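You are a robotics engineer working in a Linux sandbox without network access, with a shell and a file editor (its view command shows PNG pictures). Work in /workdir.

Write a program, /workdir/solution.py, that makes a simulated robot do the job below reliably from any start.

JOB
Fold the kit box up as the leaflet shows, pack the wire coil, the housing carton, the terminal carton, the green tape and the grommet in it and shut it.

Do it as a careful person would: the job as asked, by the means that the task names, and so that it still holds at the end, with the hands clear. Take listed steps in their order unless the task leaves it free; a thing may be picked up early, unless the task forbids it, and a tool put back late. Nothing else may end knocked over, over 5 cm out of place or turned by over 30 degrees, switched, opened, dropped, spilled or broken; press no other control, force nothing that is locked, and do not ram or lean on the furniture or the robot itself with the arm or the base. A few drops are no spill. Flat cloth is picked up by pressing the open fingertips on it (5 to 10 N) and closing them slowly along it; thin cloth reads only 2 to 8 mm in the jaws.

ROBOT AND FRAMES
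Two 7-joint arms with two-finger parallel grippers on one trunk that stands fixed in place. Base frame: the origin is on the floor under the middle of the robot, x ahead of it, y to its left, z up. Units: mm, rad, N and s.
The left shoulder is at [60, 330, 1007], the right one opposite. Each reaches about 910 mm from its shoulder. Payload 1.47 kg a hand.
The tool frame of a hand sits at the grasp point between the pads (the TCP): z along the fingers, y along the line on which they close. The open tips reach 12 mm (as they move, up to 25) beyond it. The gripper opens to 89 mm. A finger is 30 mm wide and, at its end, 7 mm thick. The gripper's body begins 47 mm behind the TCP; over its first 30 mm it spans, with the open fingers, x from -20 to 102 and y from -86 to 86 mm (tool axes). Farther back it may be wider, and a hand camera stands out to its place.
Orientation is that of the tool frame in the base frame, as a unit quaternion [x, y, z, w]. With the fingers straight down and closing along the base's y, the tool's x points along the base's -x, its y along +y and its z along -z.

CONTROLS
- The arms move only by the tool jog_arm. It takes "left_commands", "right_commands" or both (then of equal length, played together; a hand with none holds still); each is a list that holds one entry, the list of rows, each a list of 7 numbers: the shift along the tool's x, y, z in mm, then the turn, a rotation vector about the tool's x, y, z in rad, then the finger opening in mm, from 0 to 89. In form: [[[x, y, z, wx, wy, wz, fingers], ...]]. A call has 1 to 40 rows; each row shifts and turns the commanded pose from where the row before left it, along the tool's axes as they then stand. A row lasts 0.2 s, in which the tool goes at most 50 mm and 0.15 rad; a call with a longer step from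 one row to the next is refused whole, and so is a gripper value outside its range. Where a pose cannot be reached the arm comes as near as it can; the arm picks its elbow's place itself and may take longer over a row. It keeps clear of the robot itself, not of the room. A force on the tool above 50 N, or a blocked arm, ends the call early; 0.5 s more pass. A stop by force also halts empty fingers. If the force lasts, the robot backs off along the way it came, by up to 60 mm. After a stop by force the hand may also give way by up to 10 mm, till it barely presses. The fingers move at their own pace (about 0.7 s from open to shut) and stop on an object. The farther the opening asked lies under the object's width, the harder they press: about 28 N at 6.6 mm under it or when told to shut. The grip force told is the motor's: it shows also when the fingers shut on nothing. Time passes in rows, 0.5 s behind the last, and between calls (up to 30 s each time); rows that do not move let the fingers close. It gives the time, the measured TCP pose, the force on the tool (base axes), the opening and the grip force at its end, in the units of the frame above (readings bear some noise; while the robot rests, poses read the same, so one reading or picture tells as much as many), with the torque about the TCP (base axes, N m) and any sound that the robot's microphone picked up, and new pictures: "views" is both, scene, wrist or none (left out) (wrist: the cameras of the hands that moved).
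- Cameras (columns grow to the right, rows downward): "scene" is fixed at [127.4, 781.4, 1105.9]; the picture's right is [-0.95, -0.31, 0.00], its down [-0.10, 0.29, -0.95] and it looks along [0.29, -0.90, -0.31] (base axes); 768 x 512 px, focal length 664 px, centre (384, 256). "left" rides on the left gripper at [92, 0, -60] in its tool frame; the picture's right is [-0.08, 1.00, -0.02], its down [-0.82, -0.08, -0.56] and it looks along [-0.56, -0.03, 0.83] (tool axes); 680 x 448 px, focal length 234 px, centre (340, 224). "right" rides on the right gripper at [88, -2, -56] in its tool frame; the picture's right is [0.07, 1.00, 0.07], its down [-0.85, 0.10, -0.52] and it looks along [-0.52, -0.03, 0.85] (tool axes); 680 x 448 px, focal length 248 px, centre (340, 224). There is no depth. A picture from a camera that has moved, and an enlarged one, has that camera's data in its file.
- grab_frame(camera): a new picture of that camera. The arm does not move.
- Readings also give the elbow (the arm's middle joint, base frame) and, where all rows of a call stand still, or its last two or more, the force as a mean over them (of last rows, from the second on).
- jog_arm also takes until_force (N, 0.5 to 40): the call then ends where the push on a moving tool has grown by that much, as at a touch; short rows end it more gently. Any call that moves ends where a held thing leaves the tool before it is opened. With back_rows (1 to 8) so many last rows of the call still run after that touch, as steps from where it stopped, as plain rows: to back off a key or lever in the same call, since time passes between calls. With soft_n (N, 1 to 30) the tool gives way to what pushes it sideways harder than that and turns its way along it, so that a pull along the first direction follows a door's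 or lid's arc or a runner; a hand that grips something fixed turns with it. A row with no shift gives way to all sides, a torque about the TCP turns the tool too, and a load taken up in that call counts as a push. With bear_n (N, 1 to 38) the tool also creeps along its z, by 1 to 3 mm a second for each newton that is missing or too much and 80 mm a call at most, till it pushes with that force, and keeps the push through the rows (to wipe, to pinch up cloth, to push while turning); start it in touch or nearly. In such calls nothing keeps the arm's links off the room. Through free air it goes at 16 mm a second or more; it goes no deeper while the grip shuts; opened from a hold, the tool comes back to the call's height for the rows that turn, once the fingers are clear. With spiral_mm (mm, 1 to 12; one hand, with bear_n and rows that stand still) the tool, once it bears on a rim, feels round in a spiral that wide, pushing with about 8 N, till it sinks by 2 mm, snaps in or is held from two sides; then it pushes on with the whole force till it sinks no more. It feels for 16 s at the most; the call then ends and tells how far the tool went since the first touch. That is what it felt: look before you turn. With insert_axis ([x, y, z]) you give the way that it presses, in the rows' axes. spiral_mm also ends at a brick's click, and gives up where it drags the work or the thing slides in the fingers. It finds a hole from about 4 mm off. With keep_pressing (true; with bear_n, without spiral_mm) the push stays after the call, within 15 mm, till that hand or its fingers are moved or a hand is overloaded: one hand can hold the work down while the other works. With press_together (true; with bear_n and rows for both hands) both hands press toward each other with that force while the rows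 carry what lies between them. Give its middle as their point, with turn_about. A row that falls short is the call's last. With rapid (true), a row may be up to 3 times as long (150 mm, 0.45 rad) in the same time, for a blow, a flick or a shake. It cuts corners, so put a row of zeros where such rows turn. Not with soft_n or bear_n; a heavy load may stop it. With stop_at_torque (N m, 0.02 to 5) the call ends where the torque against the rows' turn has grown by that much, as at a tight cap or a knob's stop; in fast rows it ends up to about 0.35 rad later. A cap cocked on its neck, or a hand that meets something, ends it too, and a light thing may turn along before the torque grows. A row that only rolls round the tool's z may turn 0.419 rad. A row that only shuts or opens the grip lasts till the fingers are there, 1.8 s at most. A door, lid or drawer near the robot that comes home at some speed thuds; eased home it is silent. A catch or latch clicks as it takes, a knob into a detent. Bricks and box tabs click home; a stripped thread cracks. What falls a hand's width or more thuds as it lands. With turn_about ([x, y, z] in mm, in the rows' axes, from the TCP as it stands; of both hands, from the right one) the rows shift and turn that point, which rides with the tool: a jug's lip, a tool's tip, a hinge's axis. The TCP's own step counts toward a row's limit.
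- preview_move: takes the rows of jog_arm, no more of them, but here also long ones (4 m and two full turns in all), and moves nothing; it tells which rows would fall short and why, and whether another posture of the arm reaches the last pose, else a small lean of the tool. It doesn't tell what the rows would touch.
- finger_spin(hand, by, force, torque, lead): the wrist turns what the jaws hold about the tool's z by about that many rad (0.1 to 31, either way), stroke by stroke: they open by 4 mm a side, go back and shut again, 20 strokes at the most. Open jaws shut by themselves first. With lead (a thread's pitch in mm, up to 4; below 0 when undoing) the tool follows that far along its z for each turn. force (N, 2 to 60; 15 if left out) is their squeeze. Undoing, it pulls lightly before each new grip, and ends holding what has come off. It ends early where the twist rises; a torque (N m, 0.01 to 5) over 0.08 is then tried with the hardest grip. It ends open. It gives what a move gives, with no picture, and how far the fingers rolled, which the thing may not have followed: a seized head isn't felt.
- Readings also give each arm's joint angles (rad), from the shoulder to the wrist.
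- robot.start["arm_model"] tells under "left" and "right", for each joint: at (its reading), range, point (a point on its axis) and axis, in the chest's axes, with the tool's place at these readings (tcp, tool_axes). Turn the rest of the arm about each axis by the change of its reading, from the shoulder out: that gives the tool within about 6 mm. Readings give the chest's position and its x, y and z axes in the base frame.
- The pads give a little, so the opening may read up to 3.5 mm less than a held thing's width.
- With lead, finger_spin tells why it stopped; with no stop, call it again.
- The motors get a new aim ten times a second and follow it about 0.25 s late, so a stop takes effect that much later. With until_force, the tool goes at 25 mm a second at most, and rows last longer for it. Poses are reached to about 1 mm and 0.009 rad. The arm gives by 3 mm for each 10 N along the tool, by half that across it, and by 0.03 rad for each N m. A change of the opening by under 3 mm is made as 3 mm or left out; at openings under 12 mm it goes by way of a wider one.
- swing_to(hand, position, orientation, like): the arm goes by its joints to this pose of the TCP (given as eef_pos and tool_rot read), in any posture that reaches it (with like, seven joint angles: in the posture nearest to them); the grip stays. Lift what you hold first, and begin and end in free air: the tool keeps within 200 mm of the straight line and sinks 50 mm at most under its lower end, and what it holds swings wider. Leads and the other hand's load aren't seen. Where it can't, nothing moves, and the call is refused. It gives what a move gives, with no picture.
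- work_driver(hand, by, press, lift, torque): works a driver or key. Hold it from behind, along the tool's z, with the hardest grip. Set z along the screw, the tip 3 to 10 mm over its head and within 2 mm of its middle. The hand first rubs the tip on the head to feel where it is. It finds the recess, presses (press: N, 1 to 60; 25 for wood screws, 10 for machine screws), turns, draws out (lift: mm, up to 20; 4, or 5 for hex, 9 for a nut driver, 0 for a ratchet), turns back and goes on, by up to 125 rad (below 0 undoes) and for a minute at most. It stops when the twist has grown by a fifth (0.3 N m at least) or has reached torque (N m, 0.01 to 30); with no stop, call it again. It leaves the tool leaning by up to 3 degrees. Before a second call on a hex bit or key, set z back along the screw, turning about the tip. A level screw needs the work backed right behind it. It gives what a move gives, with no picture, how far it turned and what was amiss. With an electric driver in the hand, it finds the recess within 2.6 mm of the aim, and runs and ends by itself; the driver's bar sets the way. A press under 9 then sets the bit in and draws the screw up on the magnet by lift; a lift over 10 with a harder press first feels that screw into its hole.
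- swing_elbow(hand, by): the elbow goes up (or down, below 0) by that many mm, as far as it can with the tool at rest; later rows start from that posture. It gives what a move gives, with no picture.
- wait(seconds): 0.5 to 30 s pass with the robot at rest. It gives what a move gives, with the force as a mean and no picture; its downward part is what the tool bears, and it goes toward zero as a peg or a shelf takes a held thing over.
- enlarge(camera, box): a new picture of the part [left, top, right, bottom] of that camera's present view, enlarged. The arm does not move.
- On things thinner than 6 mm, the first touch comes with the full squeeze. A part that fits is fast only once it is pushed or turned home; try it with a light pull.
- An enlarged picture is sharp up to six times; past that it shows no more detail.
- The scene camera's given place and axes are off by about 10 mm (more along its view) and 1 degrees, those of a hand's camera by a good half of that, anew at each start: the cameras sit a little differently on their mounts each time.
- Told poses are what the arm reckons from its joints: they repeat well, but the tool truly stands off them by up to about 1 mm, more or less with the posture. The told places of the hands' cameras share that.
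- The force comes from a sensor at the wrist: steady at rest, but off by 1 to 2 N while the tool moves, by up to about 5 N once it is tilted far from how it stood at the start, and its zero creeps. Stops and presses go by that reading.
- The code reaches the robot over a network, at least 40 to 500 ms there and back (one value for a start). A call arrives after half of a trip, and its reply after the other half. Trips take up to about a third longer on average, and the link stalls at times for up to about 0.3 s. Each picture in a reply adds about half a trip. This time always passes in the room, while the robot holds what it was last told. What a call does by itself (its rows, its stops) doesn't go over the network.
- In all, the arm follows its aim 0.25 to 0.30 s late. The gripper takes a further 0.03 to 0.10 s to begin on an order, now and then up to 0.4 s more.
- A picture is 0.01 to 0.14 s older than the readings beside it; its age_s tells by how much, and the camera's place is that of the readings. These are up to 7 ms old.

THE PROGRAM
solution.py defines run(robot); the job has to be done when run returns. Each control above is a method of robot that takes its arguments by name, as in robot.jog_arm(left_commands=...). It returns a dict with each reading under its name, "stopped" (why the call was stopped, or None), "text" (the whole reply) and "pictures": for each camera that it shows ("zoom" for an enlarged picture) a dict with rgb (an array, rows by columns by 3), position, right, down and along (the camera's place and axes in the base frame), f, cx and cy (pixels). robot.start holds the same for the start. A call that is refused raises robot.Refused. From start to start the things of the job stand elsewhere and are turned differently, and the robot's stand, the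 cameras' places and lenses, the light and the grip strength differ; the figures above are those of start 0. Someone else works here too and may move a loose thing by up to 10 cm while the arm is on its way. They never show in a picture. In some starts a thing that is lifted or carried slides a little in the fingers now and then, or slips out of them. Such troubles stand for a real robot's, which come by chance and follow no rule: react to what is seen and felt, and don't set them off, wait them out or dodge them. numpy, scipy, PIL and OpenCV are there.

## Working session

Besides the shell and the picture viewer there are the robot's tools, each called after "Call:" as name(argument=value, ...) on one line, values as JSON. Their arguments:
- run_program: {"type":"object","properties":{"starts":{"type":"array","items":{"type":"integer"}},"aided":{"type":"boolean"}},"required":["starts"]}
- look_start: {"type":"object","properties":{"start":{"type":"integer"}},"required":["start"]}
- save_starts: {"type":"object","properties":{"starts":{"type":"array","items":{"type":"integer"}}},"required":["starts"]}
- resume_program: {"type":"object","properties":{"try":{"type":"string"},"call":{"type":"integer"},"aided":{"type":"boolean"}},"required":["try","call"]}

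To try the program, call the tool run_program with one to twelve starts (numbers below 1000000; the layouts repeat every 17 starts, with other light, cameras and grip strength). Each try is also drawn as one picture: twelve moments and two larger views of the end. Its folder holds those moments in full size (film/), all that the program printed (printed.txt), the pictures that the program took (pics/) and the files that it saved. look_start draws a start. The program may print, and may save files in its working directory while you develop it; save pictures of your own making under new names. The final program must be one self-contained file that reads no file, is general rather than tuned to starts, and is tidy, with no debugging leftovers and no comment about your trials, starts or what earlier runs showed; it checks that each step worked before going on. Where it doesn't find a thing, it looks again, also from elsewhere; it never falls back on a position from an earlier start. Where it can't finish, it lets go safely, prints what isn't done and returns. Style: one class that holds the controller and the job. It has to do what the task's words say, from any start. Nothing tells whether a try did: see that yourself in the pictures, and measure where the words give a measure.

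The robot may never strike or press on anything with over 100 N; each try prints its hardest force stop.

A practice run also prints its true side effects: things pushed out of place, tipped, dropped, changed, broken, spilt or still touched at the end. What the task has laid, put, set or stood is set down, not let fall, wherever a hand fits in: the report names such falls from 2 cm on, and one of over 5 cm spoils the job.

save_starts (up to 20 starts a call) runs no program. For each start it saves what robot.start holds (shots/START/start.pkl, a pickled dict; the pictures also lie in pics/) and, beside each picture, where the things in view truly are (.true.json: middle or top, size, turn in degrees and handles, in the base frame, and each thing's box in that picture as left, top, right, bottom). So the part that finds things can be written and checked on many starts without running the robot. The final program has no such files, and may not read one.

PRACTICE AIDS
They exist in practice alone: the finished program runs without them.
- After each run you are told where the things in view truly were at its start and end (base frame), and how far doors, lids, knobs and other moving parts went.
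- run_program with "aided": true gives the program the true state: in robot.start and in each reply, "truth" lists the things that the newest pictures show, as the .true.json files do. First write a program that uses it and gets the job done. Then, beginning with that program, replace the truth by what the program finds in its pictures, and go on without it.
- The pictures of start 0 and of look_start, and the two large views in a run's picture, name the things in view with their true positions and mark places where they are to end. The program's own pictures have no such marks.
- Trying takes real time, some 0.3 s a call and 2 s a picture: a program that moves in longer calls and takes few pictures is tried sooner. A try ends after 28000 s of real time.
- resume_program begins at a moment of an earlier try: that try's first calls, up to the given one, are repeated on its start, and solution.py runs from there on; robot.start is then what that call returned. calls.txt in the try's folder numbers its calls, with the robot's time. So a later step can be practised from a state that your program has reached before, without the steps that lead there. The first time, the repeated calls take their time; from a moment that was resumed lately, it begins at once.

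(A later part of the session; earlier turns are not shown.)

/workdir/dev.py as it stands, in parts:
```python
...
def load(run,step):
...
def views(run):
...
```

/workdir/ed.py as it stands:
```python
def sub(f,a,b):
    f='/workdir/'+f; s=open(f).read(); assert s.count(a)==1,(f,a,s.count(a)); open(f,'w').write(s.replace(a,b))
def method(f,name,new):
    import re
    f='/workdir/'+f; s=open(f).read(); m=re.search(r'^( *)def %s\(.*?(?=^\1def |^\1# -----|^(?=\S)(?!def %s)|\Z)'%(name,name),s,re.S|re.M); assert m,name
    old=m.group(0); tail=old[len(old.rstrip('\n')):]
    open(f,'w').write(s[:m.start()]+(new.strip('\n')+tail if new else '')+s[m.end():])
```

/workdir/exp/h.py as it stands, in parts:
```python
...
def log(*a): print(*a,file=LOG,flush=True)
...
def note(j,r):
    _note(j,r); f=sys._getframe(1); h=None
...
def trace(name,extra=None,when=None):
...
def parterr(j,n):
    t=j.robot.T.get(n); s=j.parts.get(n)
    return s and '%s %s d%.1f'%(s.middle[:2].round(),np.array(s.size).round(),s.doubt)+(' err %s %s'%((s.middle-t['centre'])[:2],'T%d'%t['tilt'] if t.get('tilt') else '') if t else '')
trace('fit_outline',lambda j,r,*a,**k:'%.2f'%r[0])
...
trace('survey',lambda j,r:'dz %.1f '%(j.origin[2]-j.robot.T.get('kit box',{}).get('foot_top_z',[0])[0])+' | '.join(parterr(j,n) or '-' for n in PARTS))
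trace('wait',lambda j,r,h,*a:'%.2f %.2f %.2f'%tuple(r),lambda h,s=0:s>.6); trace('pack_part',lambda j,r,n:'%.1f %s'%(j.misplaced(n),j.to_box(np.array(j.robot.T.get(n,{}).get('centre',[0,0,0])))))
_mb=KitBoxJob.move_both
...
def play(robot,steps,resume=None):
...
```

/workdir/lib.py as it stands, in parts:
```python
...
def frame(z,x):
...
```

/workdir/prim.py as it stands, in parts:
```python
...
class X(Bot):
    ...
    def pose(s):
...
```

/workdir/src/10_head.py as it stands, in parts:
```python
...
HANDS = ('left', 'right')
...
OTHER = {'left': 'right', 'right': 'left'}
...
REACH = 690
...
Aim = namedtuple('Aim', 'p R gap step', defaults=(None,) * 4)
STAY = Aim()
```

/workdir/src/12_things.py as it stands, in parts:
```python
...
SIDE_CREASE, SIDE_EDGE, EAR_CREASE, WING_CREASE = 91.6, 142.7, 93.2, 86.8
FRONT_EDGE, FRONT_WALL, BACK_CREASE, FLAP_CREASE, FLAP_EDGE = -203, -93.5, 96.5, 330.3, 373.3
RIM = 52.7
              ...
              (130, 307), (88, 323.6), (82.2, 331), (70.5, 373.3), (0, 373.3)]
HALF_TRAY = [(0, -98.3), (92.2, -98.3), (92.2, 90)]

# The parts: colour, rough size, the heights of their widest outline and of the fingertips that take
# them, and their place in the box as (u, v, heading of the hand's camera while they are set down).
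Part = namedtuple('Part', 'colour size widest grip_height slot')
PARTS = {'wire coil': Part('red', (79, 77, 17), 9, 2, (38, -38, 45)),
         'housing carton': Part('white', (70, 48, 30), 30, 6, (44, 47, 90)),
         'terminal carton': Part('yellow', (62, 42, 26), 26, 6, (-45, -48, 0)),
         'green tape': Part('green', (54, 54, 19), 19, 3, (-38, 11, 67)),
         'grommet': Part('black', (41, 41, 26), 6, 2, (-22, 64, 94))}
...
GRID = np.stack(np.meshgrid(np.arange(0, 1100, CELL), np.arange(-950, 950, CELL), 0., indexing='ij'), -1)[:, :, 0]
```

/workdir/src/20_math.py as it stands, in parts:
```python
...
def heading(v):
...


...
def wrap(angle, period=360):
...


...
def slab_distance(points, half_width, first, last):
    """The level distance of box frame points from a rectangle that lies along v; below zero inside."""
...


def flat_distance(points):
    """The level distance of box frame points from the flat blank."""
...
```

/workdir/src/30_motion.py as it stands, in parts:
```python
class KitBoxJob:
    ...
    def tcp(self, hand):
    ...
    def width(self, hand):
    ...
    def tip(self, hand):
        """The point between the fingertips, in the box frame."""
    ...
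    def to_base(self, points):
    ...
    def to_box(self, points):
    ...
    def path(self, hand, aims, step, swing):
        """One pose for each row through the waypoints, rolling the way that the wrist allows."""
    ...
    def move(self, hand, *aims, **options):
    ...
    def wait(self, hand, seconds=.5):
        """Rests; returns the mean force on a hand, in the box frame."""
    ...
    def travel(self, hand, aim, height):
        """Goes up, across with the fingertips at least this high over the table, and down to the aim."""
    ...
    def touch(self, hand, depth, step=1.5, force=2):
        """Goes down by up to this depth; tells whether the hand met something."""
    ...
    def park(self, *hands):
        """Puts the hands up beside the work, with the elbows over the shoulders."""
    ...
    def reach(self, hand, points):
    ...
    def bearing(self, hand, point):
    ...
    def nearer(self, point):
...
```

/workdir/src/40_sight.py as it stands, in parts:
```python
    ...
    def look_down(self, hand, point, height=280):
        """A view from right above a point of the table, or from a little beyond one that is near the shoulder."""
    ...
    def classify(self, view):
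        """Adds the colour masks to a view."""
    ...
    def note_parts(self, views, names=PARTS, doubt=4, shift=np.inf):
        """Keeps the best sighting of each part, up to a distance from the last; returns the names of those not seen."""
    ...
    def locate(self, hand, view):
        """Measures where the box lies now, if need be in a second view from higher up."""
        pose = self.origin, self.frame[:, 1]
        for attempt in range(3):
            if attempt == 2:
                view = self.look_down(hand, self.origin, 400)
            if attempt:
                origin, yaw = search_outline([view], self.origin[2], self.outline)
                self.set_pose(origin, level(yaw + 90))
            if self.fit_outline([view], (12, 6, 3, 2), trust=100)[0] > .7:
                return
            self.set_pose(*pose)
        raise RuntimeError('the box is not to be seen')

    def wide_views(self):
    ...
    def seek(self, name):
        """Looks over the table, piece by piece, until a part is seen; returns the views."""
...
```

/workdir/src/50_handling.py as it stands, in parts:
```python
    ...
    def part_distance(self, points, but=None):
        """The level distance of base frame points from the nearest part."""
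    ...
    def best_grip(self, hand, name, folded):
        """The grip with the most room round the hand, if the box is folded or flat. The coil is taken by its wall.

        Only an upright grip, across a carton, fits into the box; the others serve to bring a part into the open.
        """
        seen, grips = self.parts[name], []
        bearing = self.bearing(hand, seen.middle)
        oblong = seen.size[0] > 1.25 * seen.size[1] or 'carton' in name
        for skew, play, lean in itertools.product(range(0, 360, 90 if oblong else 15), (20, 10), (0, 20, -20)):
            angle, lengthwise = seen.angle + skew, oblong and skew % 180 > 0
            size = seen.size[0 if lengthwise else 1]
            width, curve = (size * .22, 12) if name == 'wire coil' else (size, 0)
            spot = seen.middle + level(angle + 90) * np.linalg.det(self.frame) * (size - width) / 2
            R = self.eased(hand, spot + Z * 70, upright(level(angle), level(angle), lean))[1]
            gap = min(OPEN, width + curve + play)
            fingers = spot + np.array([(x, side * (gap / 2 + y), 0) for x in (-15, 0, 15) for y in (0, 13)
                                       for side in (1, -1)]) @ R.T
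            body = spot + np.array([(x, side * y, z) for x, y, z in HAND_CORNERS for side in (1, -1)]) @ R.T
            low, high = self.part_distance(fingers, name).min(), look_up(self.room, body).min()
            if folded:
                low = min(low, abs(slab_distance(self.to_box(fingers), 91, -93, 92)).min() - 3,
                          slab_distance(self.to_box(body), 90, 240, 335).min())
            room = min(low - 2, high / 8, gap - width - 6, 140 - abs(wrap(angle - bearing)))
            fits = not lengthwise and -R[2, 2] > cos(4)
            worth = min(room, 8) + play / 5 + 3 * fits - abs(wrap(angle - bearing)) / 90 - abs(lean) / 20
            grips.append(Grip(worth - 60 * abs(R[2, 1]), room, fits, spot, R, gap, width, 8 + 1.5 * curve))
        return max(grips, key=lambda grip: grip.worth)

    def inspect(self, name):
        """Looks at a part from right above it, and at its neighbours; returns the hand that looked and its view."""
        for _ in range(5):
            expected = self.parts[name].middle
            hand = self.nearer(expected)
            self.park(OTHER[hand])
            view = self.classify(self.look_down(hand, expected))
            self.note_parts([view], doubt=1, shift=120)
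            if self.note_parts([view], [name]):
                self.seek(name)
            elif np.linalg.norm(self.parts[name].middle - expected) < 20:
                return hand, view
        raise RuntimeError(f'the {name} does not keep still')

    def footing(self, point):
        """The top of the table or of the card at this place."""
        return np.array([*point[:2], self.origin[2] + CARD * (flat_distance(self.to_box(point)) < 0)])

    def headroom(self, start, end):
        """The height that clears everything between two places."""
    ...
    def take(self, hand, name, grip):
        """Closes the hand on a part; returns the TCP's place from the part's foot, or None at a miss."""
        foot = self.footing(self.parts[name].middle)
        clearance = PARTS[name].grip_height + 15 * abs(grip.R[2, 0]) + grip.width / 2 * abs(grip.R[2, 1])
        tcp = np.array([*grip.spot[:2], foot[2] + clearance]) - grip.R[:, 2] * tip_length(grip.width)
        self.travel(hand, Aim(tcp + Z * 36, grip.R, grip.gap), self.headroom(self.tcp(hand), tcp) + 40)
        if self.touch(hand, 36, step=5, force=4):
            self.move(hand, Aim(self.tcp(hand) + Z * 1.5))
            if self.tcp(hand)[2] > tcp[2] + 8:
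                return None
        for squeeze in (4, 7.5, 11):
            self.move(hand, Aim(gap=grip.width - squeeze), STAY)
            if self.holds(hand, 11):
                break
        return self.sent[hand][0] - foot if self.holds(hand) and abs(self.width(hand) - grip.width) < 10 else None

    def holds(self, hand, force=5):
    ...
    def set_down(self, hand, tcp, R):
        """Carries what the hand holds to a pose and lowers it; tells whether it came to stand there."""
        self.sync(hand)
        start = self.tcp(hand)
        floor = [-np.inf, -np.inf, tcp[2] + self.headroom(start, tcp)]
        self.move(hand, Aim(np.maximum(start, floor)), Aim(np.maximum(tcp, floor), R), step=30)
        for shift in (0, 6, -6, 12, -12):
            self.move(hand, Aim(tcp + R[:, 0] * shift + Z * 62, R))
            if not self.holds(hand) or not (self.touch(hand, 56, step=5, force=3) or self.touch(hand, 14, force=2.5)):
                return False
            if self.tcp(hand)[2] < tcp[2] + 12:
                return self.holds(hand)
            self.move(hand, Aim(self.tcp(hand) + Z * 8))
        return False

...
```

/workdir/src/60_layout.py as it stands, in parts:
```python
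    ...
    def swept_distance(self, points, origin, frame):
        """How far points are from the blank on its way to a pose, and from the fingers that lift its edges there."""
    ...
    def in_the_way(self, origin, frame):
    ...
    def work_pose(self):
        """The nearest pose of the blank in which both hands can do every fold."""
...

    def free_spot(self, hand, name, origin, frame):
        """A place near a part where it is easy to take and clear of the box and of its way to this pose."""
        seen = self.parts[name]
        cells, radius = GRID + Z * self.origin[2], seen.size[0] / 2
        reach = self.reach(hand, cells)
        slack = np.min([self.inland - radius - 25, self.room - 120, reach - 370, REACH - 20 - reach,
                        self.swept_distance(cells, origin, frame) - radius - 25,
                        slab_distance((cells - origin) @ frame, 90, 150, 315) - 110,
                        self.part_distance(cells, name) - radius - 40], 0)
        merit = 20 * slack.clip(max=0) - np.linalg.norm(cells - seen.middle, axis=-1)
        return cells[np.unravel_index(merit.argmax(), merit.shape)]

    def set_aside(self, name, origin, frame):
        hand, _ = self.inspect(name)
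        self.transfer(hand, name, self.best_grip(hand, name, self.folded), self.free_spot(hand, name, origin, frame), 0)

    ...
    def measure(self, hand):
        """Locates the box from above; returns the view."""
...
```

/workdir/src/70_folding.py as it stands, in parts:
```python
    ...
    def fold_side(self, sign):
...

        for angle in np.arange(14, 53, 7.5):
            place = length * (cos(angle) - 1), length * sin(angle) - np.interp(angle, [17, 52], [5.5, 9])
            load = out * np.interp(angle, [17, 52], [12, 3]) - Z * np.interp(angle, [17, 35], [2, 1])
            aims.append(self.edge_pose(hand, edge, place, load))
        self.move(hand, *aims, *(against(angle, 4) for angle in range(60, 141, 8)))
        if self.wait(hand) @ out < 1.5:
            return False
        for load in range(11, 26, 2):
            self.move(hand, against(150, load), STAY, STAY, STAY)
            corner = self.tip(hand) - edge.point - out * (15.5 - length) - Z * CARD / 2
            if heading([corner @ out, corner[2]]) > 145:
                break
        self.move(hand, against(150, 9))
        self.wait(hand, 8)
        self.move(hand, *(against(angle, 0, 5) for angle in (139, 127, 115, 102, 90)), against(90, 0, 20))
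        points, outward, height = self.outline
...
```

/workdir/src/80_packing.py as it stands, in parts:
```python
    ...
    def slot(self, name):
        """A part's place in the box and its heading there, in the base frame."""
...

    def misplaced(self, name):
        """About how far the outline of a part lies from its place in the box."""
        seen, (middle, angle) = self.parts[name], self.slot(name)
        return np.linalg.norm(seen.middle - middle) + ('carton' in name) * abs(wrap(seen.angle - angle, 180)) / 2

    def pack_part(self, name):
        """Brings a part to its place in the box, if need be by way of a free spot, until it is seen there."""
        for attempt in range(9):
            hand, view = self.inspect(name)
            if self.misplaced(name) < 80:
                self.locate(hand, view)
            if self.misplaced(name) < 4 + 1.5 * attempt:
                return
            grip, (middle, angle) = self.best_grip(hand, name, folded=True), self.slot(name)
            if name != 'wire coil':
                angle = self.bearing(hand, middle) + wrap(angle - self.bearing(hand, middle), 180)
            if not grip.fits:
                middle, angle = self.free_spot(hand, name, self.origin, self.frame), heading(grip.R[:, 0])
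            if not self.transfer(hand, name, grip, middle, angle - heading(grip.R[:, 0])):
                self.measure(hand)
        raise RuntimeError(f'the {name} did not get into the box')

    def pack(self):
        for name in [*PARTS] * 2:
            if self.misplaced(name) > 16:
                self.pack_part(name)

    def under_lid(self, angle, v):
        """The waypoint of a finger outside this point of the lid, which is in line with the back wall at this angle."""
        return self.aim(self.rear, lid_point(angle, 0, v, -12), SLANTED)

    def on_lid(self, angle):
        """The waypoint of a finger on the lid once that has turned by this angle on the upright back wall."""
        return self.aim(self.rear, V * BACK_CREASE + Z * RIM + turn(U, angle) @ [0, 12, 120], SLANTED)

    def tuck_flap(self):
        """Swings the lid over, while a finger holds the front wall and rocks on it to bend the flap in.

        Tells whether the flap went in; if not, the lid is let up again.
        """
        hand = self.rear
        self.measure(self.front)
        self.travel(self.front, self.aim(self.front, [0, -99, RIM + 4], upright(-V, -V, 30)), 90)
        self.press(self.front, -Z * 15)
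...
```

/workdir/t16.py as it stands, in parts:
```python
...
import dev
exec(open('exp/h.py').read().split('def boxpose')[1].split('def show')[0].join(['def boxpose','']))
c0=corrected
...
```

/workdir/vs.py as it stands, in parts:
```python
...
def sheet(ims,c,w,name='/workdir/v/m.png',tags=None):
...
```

```bash
cd /workdir && python3 - <<'EOF'
from ed import *
sub('src/70_folding.py','> 145:','> 140:')
sub('src/70_folding.py','range(11, 26, 2)','range(12, 26, 2)')
EOF
cat > plan.py <<'EOF'
from dev import *
def draw(j,poses=(),pts=()):
    im=np.zeros(GRID.shape[:2]+(3,),np.uint8); im[j.inland>0]=(60,110,90); im[(j.room<120)&(j.inland>0)]=(90,110,60); im[j.room<0]=(200,60,60)
    for h in HANDS: r=j.reach(h,GRID); im[(abs(r-REACH)<3)|(abs(r-370)<3)]=(90,90,200)
    for (o,f),c in zip([(j.origin,j.frame),*poses],[(170,130,80),(255,255,255)]):
        d=flat_distance((GRID-o)@f); im[(d<0)&(d>-7)]=c
    im[j.part_distance(GRID)<0]=(255,255,0)
    for p in pts: im[np.linalg.norm((GRID-p)[...,:2],axis=-1)<10]=(255,0,255)
    return cv2.resize(im[:20:-1,::-1][:,30:-30].copy(),None,fx=2,fy=2,interpolation=0)
EOF
python3 - <<'EOF'
from plan import *
j=load('065_start61','survey'); o,f=j.work_pose(); a=draw(j,[(o,f)])
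V=views('065_start56'); v=[v for v in V if v['n']==228][0]
sheet([a,v['rgb']],2,600)
EOF
```

```text
Traceback (most recent call last):
  File "<stdin>", line 4, in <module>
  File "/workdir/vs.py", line 9, in sheet
    cv2.imwrite(name,np.vstack([np.hstack(o[i:i+c]) for i in range(0,len(o),c)])[:,:,::-1])
                                ~~~~~~~~~^^^^^^^^^^
ValueError: all the input array dimensions except for the concatenation axis must match exactly, but along dimension 0, the array at index 0 has size 373 and the array at index 1 has size 395
```

View /workdir/v/m.png

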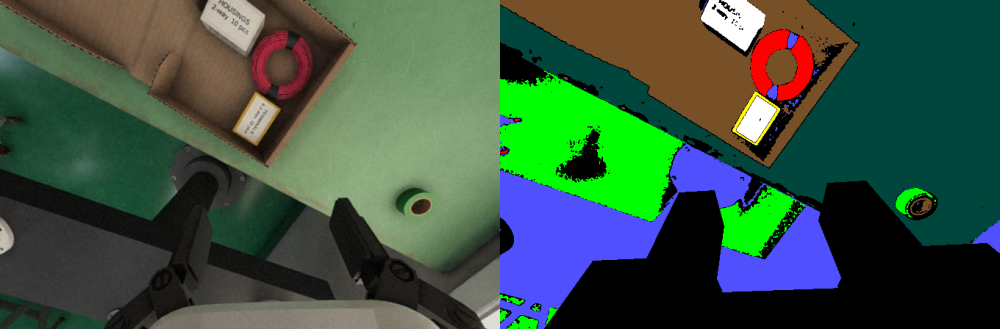

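```bash
cd /workdir && python3 - <<'EOF'
from plan import *
j=load('065_start61','survey'); o,f=j.work_pose(); a=draw(j,[(o,f)])
V=views('065_start56'); v=[v for v in V if v['n']==228][0]
sheet([cv2.resize(a,(680,448)),v['rgb']],2,600)
EOF
```

```text
(no output)
```

View /workdir/v/m.png

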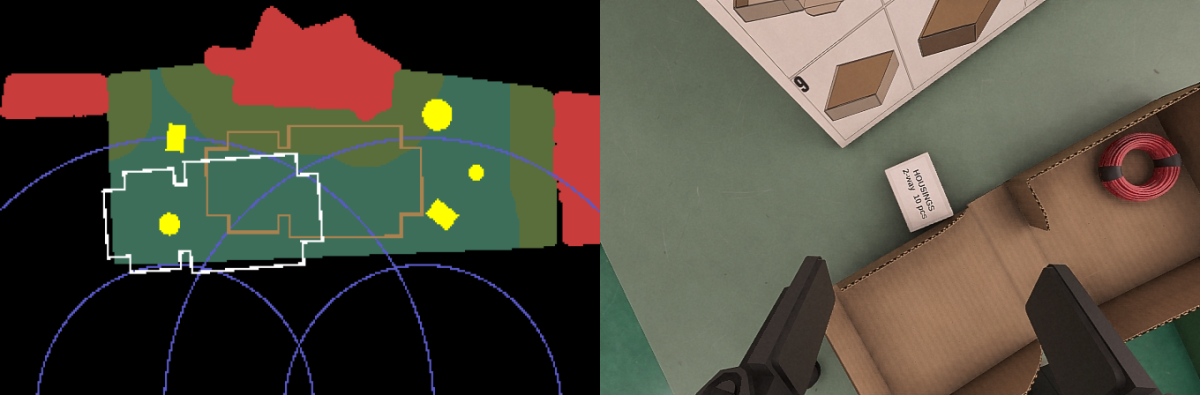

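```bash
cd /workdir && python3 - <<'EOF'
from ed import *
method('src/60_layout.py','free_spot','''
    def free_spot(self, hand, name, origin, frame):
        """A place near a part where it is easy to take and clear of the box and of its way to this pose."""
        seen = self.parts[name]
        cells, radius = GRID + Z * self.origin[2], seen.size[0] / 2
        reach = self.reach(hand, cells)
        # Each distance, with what is wished for and what is needed.
        demands = [(self.inland - radius, 25, 0), (self.room, 120, 60), (reach, 370, 290),
                   (reach, REACH - 20, REACH + 70), (self.part_distance(cells, name) - radius, 40, 15),
                   (self.swept_distance(cells, origin, frame) - radius, 25, 17),
                   (slab_distance((cells - origin) @ frame, *LID), 110, 40)]
        lack = np.max([(wish - distance) / (wish - need) for distance, wish, need in demands], 0)
        cost = 600 * lack.clip(0) + np.linalg.norm(cells - seen.middle, axis=-1)
        return cells[np.unravel_index(cost.argmin(), cost.shape)]
''')
sub('src/12_things.py','HALF_TRAY = [(0, -98.3), (92.2, -98.3), (92.2, 90)]\n','''HALF_TRAY = [(0, -98.3), (92.2, -98.3), (92.2, 90)]
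# The walls of the folded box, and the wings and the flap of its open lid: half width, first v, last v.
WALLS, LID = (91, -93, 92), (88, 92, 330)
''')
sub('src/12_things.py','FLAP_CREASE, FLAP_EDGE = -203, -93.5, 96.5, 330.3, 373.3','FLAP_CREASE = -203, -93.5, 96.5, 330.3')
sub('src/50_handling.py','''                low = min(low, abs(slab_distance(self.to_box(fingers), 91, -93, 92)).min() - 3,
                          slab_distance(self.to_box(body), 90, 240, 335).min())
''','''                high = min(high, 4 * slab_distance(self.to_box(body), 90, 240, 335).min().clip(-5))
                for fence in (WALLS, LID):
                    own_side = np.sign(slab_distance(self.to_box(seen.middle), *fence))
                    low = min(low, np.min(own_side * slab_distance(self.to_box(fingers), *fence)) - 3)
''')
method('src/50_handling.py','inspect','''
    def inspect(self, name):
        """Looks at a part from right above it, and at its neighbours; returns the hand that looked and its view."""
        for attempt in range(5):
            expected = self.parts[name].middle
            hand = self.nearer(expected)
            self.park(OTHER[hand])
            view = self.classify(self.look_down(hand, expected, 280 + 25 * attempt))
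            self.note_parts([view], doubt=1, shift=120)
            missed = self.note_parts([view], [name])
            if missed:
                self.seek(name)
            if np.linalg.norm(self.parts[name].middle - expected) < 20 and (attempt or not missed):
                self.park(OTHER[hand])
                return hand, view
        raise RuntimeError(f'the {name} does not keep still')
''')
sub('src/50_handling.py','''            self.move(hand, Aim(self.tcp(hand) + Z * 1.5))
            if self.tcp(hand)[2] > tcp[2] + 8:
                return None
''','''            self.move(hand, Aim(self.tcp(hand) + Z * 1.5))
            if self.tcp(hand)[2] > tcp[2] + (36 if boxed else 8):
                return None
''')
sub('src/50_handling.py','''        self.travel(hand, Aim(tcp + Z * 36, grip.R, grip.gap), self.headroom(self.tcp(hand), tcp) + 40)
        if self.touch(hand, 36, step=5, force=4):
''','''        boxed = self.by_box(foot, 40)
        above = 75 if boxed else 36
        self.travel(hand, Aim(tcp + Z * above, grip.R, grip.gap), self.headroom(self.tcp(hand), tcp) + 40)
        if self.touch(hand, above, step=5, force=4):
''')
sub('src/50_handling.py','''    def footing(self, point):''','''    def by_box(self, point, margin=0):
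        """Tells whether a place lies within this distance of the folded box's inside."""
        return self.folded and slab_distance(self.to_box(point), *WALLS) < margin

    def footing(self, point):''')
sub('src/50_handling.py','''            if not self.holds(hand) or not (self.touch(hand, 56, step=5, force=3) or self.touch(hand, 14, force=2.5)):
                return False
''','''            if not self.holds(hand):
                return False
            if not self.touch(hand, 56, step=5, force=3):
                self.touch(hand, self.tip(hand)[2] + 2, force=2.5)
''')
sub('src/40_sight.py','''        pose = self.origin, self.frame[:, 1]
        for attempt''','''        pose = self.origin, self.frame[:, 1]
        packed = {name: self.to_box(seen.middle) for name, seen in self.parts.items() if self.by_box(seen.middle)}
        for attempt''')
sub('src/40_sight.py','''trust=100)[0] > .7:
                return
''','''trust=100)[0] > .7:
                for name, place in packed.items():
                    self.parts[name] = self.parts[name]._replace(middle=self.to_base(place))
                return
''')
sub('src/40_sight.py','"""Measures where the box lies now, if','"""Measures where the box lies now, with what is in it, if')
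method('src/80_packing.py','misplaced','''
    def misplaced(self, name):
        """About how far the outline of a part lies from its place in the box; endless if it is outside."""
        seen, (middle, angle) = self.parts[name], self.slot(name)
        if not self.by_box(seen.middle, -12):
            return np.inf
        return np.linalg.norm(seen.middle - middle) + ('carton' in name) * abs(wrap(seen.angle - angle, 180)) / 2
''')
method('src/80_packing.py','pack_part','''
    def pack_part(self, hand, name):
        """Carries a part to its place in the box, or to a free spot if it cannot be taken as it has to go in."""
        grip, (middle, angle) = self.best_grip(hand, name, folded=True), self.slot(name)
        if name != 'wire coil':
            angle = self.bearing(hand, middle) + wrap(angle - self.bearing(hand, middle), 180)
        if not grip.fits:
            middle, angle = self.free_spot(hand, name, self.origin, self.frame), heading(grip.R[:, 0])
        if not (self.transfer(hand, name, grip, middle, angle - heading(grip.R[:, 0])) and grip.fits):
            self.measure(hand)
''')
method('src/80_packing.py','pack','''
    def pack(self):
        """Packs the parts in turn until each has been seen in its place; every retry allows it more slack."""
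        slack, checked = dict.fromkeys(PARTS, 3), set()
        for _ in range(45):
            due = [name for name in PARTS if name not in checked or self.misplaced(name) > slack[name] + 8]
            if not due:
                return
            name = due[0]
            hand, view = self.inspect(name)
            if self.by_box(self.parts[name].middle):
                self.locate(hand, view)
                self.note_parts([view], [name])
            if self.misplaced(name) < slack[name]:
                checked.add(name)
            else:
                checked.discard(name)
                slack[name] *= 1.7
                self.pack_part(hand, name)
        raise RuntimeError('the parts did not all get into the box')
''')
sub('exp/h.py',"; trace('pack_part',lambda j,r,n:'%.1f %s'%(j.misplaced(n),j.to_box(np.array(j.robot.T.get(n,{}).get('centre',[0,0,0])))))","")
sub('exp/h.py',"return s and '%s %s d%.1f'%(s.middle[:2].round(),np.array(s.size).round(),s.doubt)+(' err %s %s'%((s.middle-t['centre'])[:2],","return s and '%s %s d%.1f'%(j.to_box(s.middle)[:2].round(),np.array(s.size).round(),s.doubt)+(' err %s z%.0f %s'%(((s.middle-t['centre'])@j.frame)[:2],t['centre'][2]-j.origin[2],")
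EOF
cat > exp/drop.py <<'EOF'

DROPPED={}
_tr=KitBoxJob.transfer
def transfer(j,hand,name,*a):
    j.carrying=name if j.folded and DROPPED.get(name,0)<NDROP else None
    j.drop_row=RNG.randint(0,ROWS); 
    return _tr(j,hand,name,*a)
KitBoxJob.transfer=transfer
_mb2=KitBoxJob.move_both
def move_both(j,plans,step=45,swing=.14,**k):
    f=sys._getframe(1)
    while f and f.f_code.co_name!='set_down': f=f.f_back
    if f and j.__dict__.get('carrying') and 'until_force' not in k:
        (h,aims),=plans.items(); P=j.path(h,aims,step,swing); n=max(1,int(len(P)*(1-RNG.rand()**2*.7)+.5))
        _mb2(j,{h:P[:n]+[STAY]},49,.149); g=j.gap[h]
        j.note(j.robot.jog_arm(**{h+'_commands':[[[0]*6+[min(89,j.width(h)+(24 if 'coil' in j.carrying else 6))]]*3+[[0]*6+[float(g)]]]}))
        log('   DROP',j.carrying,j.tip(h)); DROPPED[j.carrying]=DROPPED.get(j.carrying,0)+1; j.carrying=None
        return _mb2(j,{h:P[n:]+[STAY]},49,.149)
    return _mb2(j,plans,step,swing,**k)
KitBoxJob.move_both=move_both
RNG=np.random.RandomState(); NDROP=1; ROWS=10
EOF
cat > exp/rs.py <<'EOF'
def run(robot):
    j=play(robot,['shut','let_go'],resume='/workdir/runs/065_start65/state_pack.pkl'); j.wait('left',20)
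EOF
./mk.sh exp/h.py exp/rs.py; python3 - <<'EOF'
from plan import *
j=load('065_start61','survey'); o,f=j.work_pose()
for n in j.in_the_way(o,f):
    p=j.free_spot('left',n,o,f); j.parts[n]=j.parts[n]._replace(middle=p); print(n,p,j.reach('left',p))
print(j.in_the_way(o,f))
EOF
```

```text
terminal carton [745.  415.  732.3] 690.253576593414
green tape [770.  330.  732.3] 710.0
[]
```

Call:
resume_program(try="065_start65", call=245, aided=true)

```text
start 65: the program ran to its end; ended at 669 s after 27 calls; force stops 0; side effects: none; picture: runs/067_start65/film.png
truly, at the start (base frame, mm): kit box middle [519.0, -129.0, 737.0], turned 11.0 degrees; wire coil middle [743.0, -302.0, 744.0]; kit box inside top [518.0, -128.0, 739.0], turned 11.0 degrees; housing carton middle [486.0, 390.0, 751.0], turned -69.0 degrees; terminal carton middle [545.0, -482.0, 749.0], turned -146.0 degrees; green tape middle [391.0, -397.0, 746.0], turned 91.0 degrees; grommet middle [602.0, 238.0, 749.0], turned 69.0 degrees; kit box inner wall middle [554.0, -305.0, 737.0], turned to 0.0 degrees (shut 90.0, open 0.0); kit box wall top middle [548.0, -278.0, 737.0], turned to -0.0 degrees (shut 90.0, open 0.0); kit box left front ear middle [428.0, -272.0, 737.0], turned to -0.0 degrees (shut 90.0, open 0.0); kit box front wall middle [542.0, -249.0, 737.0], turned to -0.0 degrees (shut 90.0, open 0.0); kit box left lid wing middle [366.0, 88.0, 737.0], turned to 0.0 degrees (shut 90.0, open 0.0); kit box left back ear middle [380.0, -33.0, 737.0], turned to 0.0 degrees (shut 90.0, open 0.0); kit box lid middle [472.0, 105.0, 737.0], turned to 0.0 degrees (shut 90.0, open 0.0); kit box back wall middle [495.0, -9.0, 737.0], turned to -0.0 degrees (shut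 90.0, open 0.0); kit box right front ear middle [657.0, -227.0, 737.0], turned to -0.0 degrees (shut 90.0, open 0.0)
truly, at the end (base frame, mm): kit box middle [495.0, -115.0, 737.0], turned 4.0 degrees; wire coil middle [533.0, -149.0, 747.0]; kit box inside top [495.0, -113.0, 739.0], turned 4.0 degrees; housing carton middle [534.0, -64.0, 754.0], turned -86.0 degrees; terminal carton middle [451.0, -165.0, 752.0], turned -175.0 degrees; green tape middle [455.0, -107.0, 749.0], turned 168.0 degrees; grommet middle [468.0, -52.0, 752.0], turned -102.0 degrees; kit box wall top middle [502.0, -208.0, 788.0], turned to 90.8 degrees (shut 90.0, open 0.0); kit box front wall middle [502.0, -211.0, 763.0], turned to 89.4 degrees (shut 90.0, open 0.0); kit box left front ear middle [440.0, -213.0, 762.0], turned to 89.6 degrees (shut 90.0, open 0.0); kit box inner wall middle [502.0, -204.0, 763.0], turned to 88.4 degrees (shut 90.0, open 0.0); kit box lid flap middle [501.0, -200.0, 760.0], turned to 87.5 degrees (shut 90.0, open 0.0); kit box right front ear middle [564.0, -203.0, 762.0], turned to 89.6 degrees (shut 90.0, open 0.0); kit box lid middle [494.0, -109.0, 785.0], turned to 92.6 degrees (shut 90.0, open 0.0); kit box left side middle [404.0, -122.0, 763.0], turned to 90.6 degrees (shut 90.0, open 0.0); kit box left lid wing middle [407.0, -119.0, 765.0], turned to 88.1 degrees (shut 90.0, open 0.0)
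truly, parts that move: kit box inner wall turns from 90 (shut) to 0 (open) degrees: 0 at the start, 0 to 109 on the way, 88.4 at the end; kit box wall top turns from 90 (shut) to 0 (open) degrees: -0 at the start, -0 to 96.7 on the way, 90.8 at the end; kit box left front ear turns from 90 (shut) to 0 (open) degrees: -0 at the start, -44.7 to 153.5 on the way, 89.6 at the end; kit box front wall turns from 90 (shut) to 0 (open) degrees: -0 at the start, -0 to 90.4 on the way, 89.4 at the end; kit box left lid wing turns from 90 (shut) to 0 (open) degrees: 0 at the start, -0.1 to 146.1 on the way, 88.1 at the end; kit box left back ear turns from 90 (shut) to 0 (open) degrees: 0 at the start, -44.7 to 155.3 on the way, 87.4 at the end; kit box lid turns from 90 (shut) to 0 (open) degrees: 0 at the start, -1.7 to 92.6 on the way, 92.6 at the end; kit box back wall turns from 90 (shut) to 0 (open) degrees: -0 at the start, -0 to 87.3 on the way, 87.1 at the end
shut:268 let_go:271 elbow -338@262
```

```bash
cd /workdir && grep -v '! short\|release' runs/067_start65/log.txt | cut -c1-130 | head -24
```

```text
248 t578   fit_outline  0.97  
250 t585     press r (-1.6 -99.1 52.3) F(1.6 -2.8 13.5) w0.0/22  
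252 t596     tuck_flap l (-0.7 104.7 120.1) F(-1.5 1.7 -0.3) w0.0/22 BW 87 lid 7 
253 t604   wait  -1.55 1.53 -0.70 l (-0.6 105.1 120.2) F(-1.5 1.5 -0.7) w0.0/22  
254 t606     tuck_flap l (-0.4 46.9 162.1) F(-0.3 1.8 -0.8) w0.0/22 lid 26 
255 t610     tuck_flap l (-0.7 -11.6 104.6) F(-0.4 1.1 0.1) w0.0/22 lw 89 lid 67 
256 t613     press r (-2.0 -99.4 52.5) F(0.6 -4.2 16.7) w0.0/22 flap 90 
257 t615     tuck_flap l (-0.5 -19.6 81.9) F(-1.2 2.0 1.0) w0.0/22 lid 80 flap 104 
259 t618     tuck_flap r (13.0 -162.1 82.4) F(-0.4 -1.1 0.4) w2.7/0  
    stop: stopped in row 2 (left hand): the force 
260 t620     shut_lid l (-0.2 -22.8 60.1) F(-0.3 0.1 0.6) w0.0/22 lid 93 flap 88 
261 t621     shut_lid l (-0.8 -23.4 63.8) F(-1.0 0.4 -0.8) w0.0/22  
263 t632   wait  -0.84 0.32 -0.79 l (-0.7 -23.5 64.1) F(-0.9 0.4 -0.8) w0.0/22  
264 t632     shut_lid l (-0.8 -21.5 77.2) F(-1.0 0.4 -0.1) w0.0/23  
265 t637   wait  -0.85 0.49 -0.49 l (-0.3 -21.7 77.1) F(-0.9 0.5 -0.5) w0.0/23  
266 t639   wait  -0.84 0.52 -0.51 l (-0.3 -21.7 77.1) F(-0.9 0.5 -0.5) w0.0/22  
267 t640     shut_lid l (-1.0 -21.3 265.8) F(-1.1 0.5 -1.0) w0.0/23  
268 t642   wait  -1.13 0.54 -0.98 l (-1.0 -21.9 266.3) F(-1.2 0.6 -1.0) w0.0/23  
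268 t642 == shut  
271 t648 == let_go  
272 t669   wait  -0.77 0.33 -0.83 l (23.5 504.2 309.6) F(-0.7 0.4 -0.9) w88.7/0  
```

```bash
cd /workdir && wc -l src/*.py exp/*.py && cat mk.sh
```

```text
   28 src/10_head.py
   35 src/12_things.py
  101 src/20_math.py
  174 src/22_pictures.py
  205 src/30_motion.py
  178 src/40_sight.py
  127 src/50_handling.py
  117 src/60_layout.py
  265 src/70_folding.py
  127 src/80_packing.py
   21 exp/drop.py
   24 exp/e1.py
   24 exp/e10.py
   23 exp/e11.py
   14 exp/e12.py
   10 exp/e13.py
   14 exp/e2.py
   25 exp/e3.py
   30 exp/e4.py
   29 exp/e5.py
   19 exp/e6.py
   19 exp/e7.py
    6 exp/e8.py
   14 exp/e9.py
   22 exp/elbow.py
   88 exp/h.py
    3 exp/r.py
    2 exp/rs.py
   34 exp/survey.py
 1778 total
#!/bin/bash
cat /workdir/src/*.py "$@" > /workdir/solution.py; python3 -m py_compile /workdir/solution.py
```

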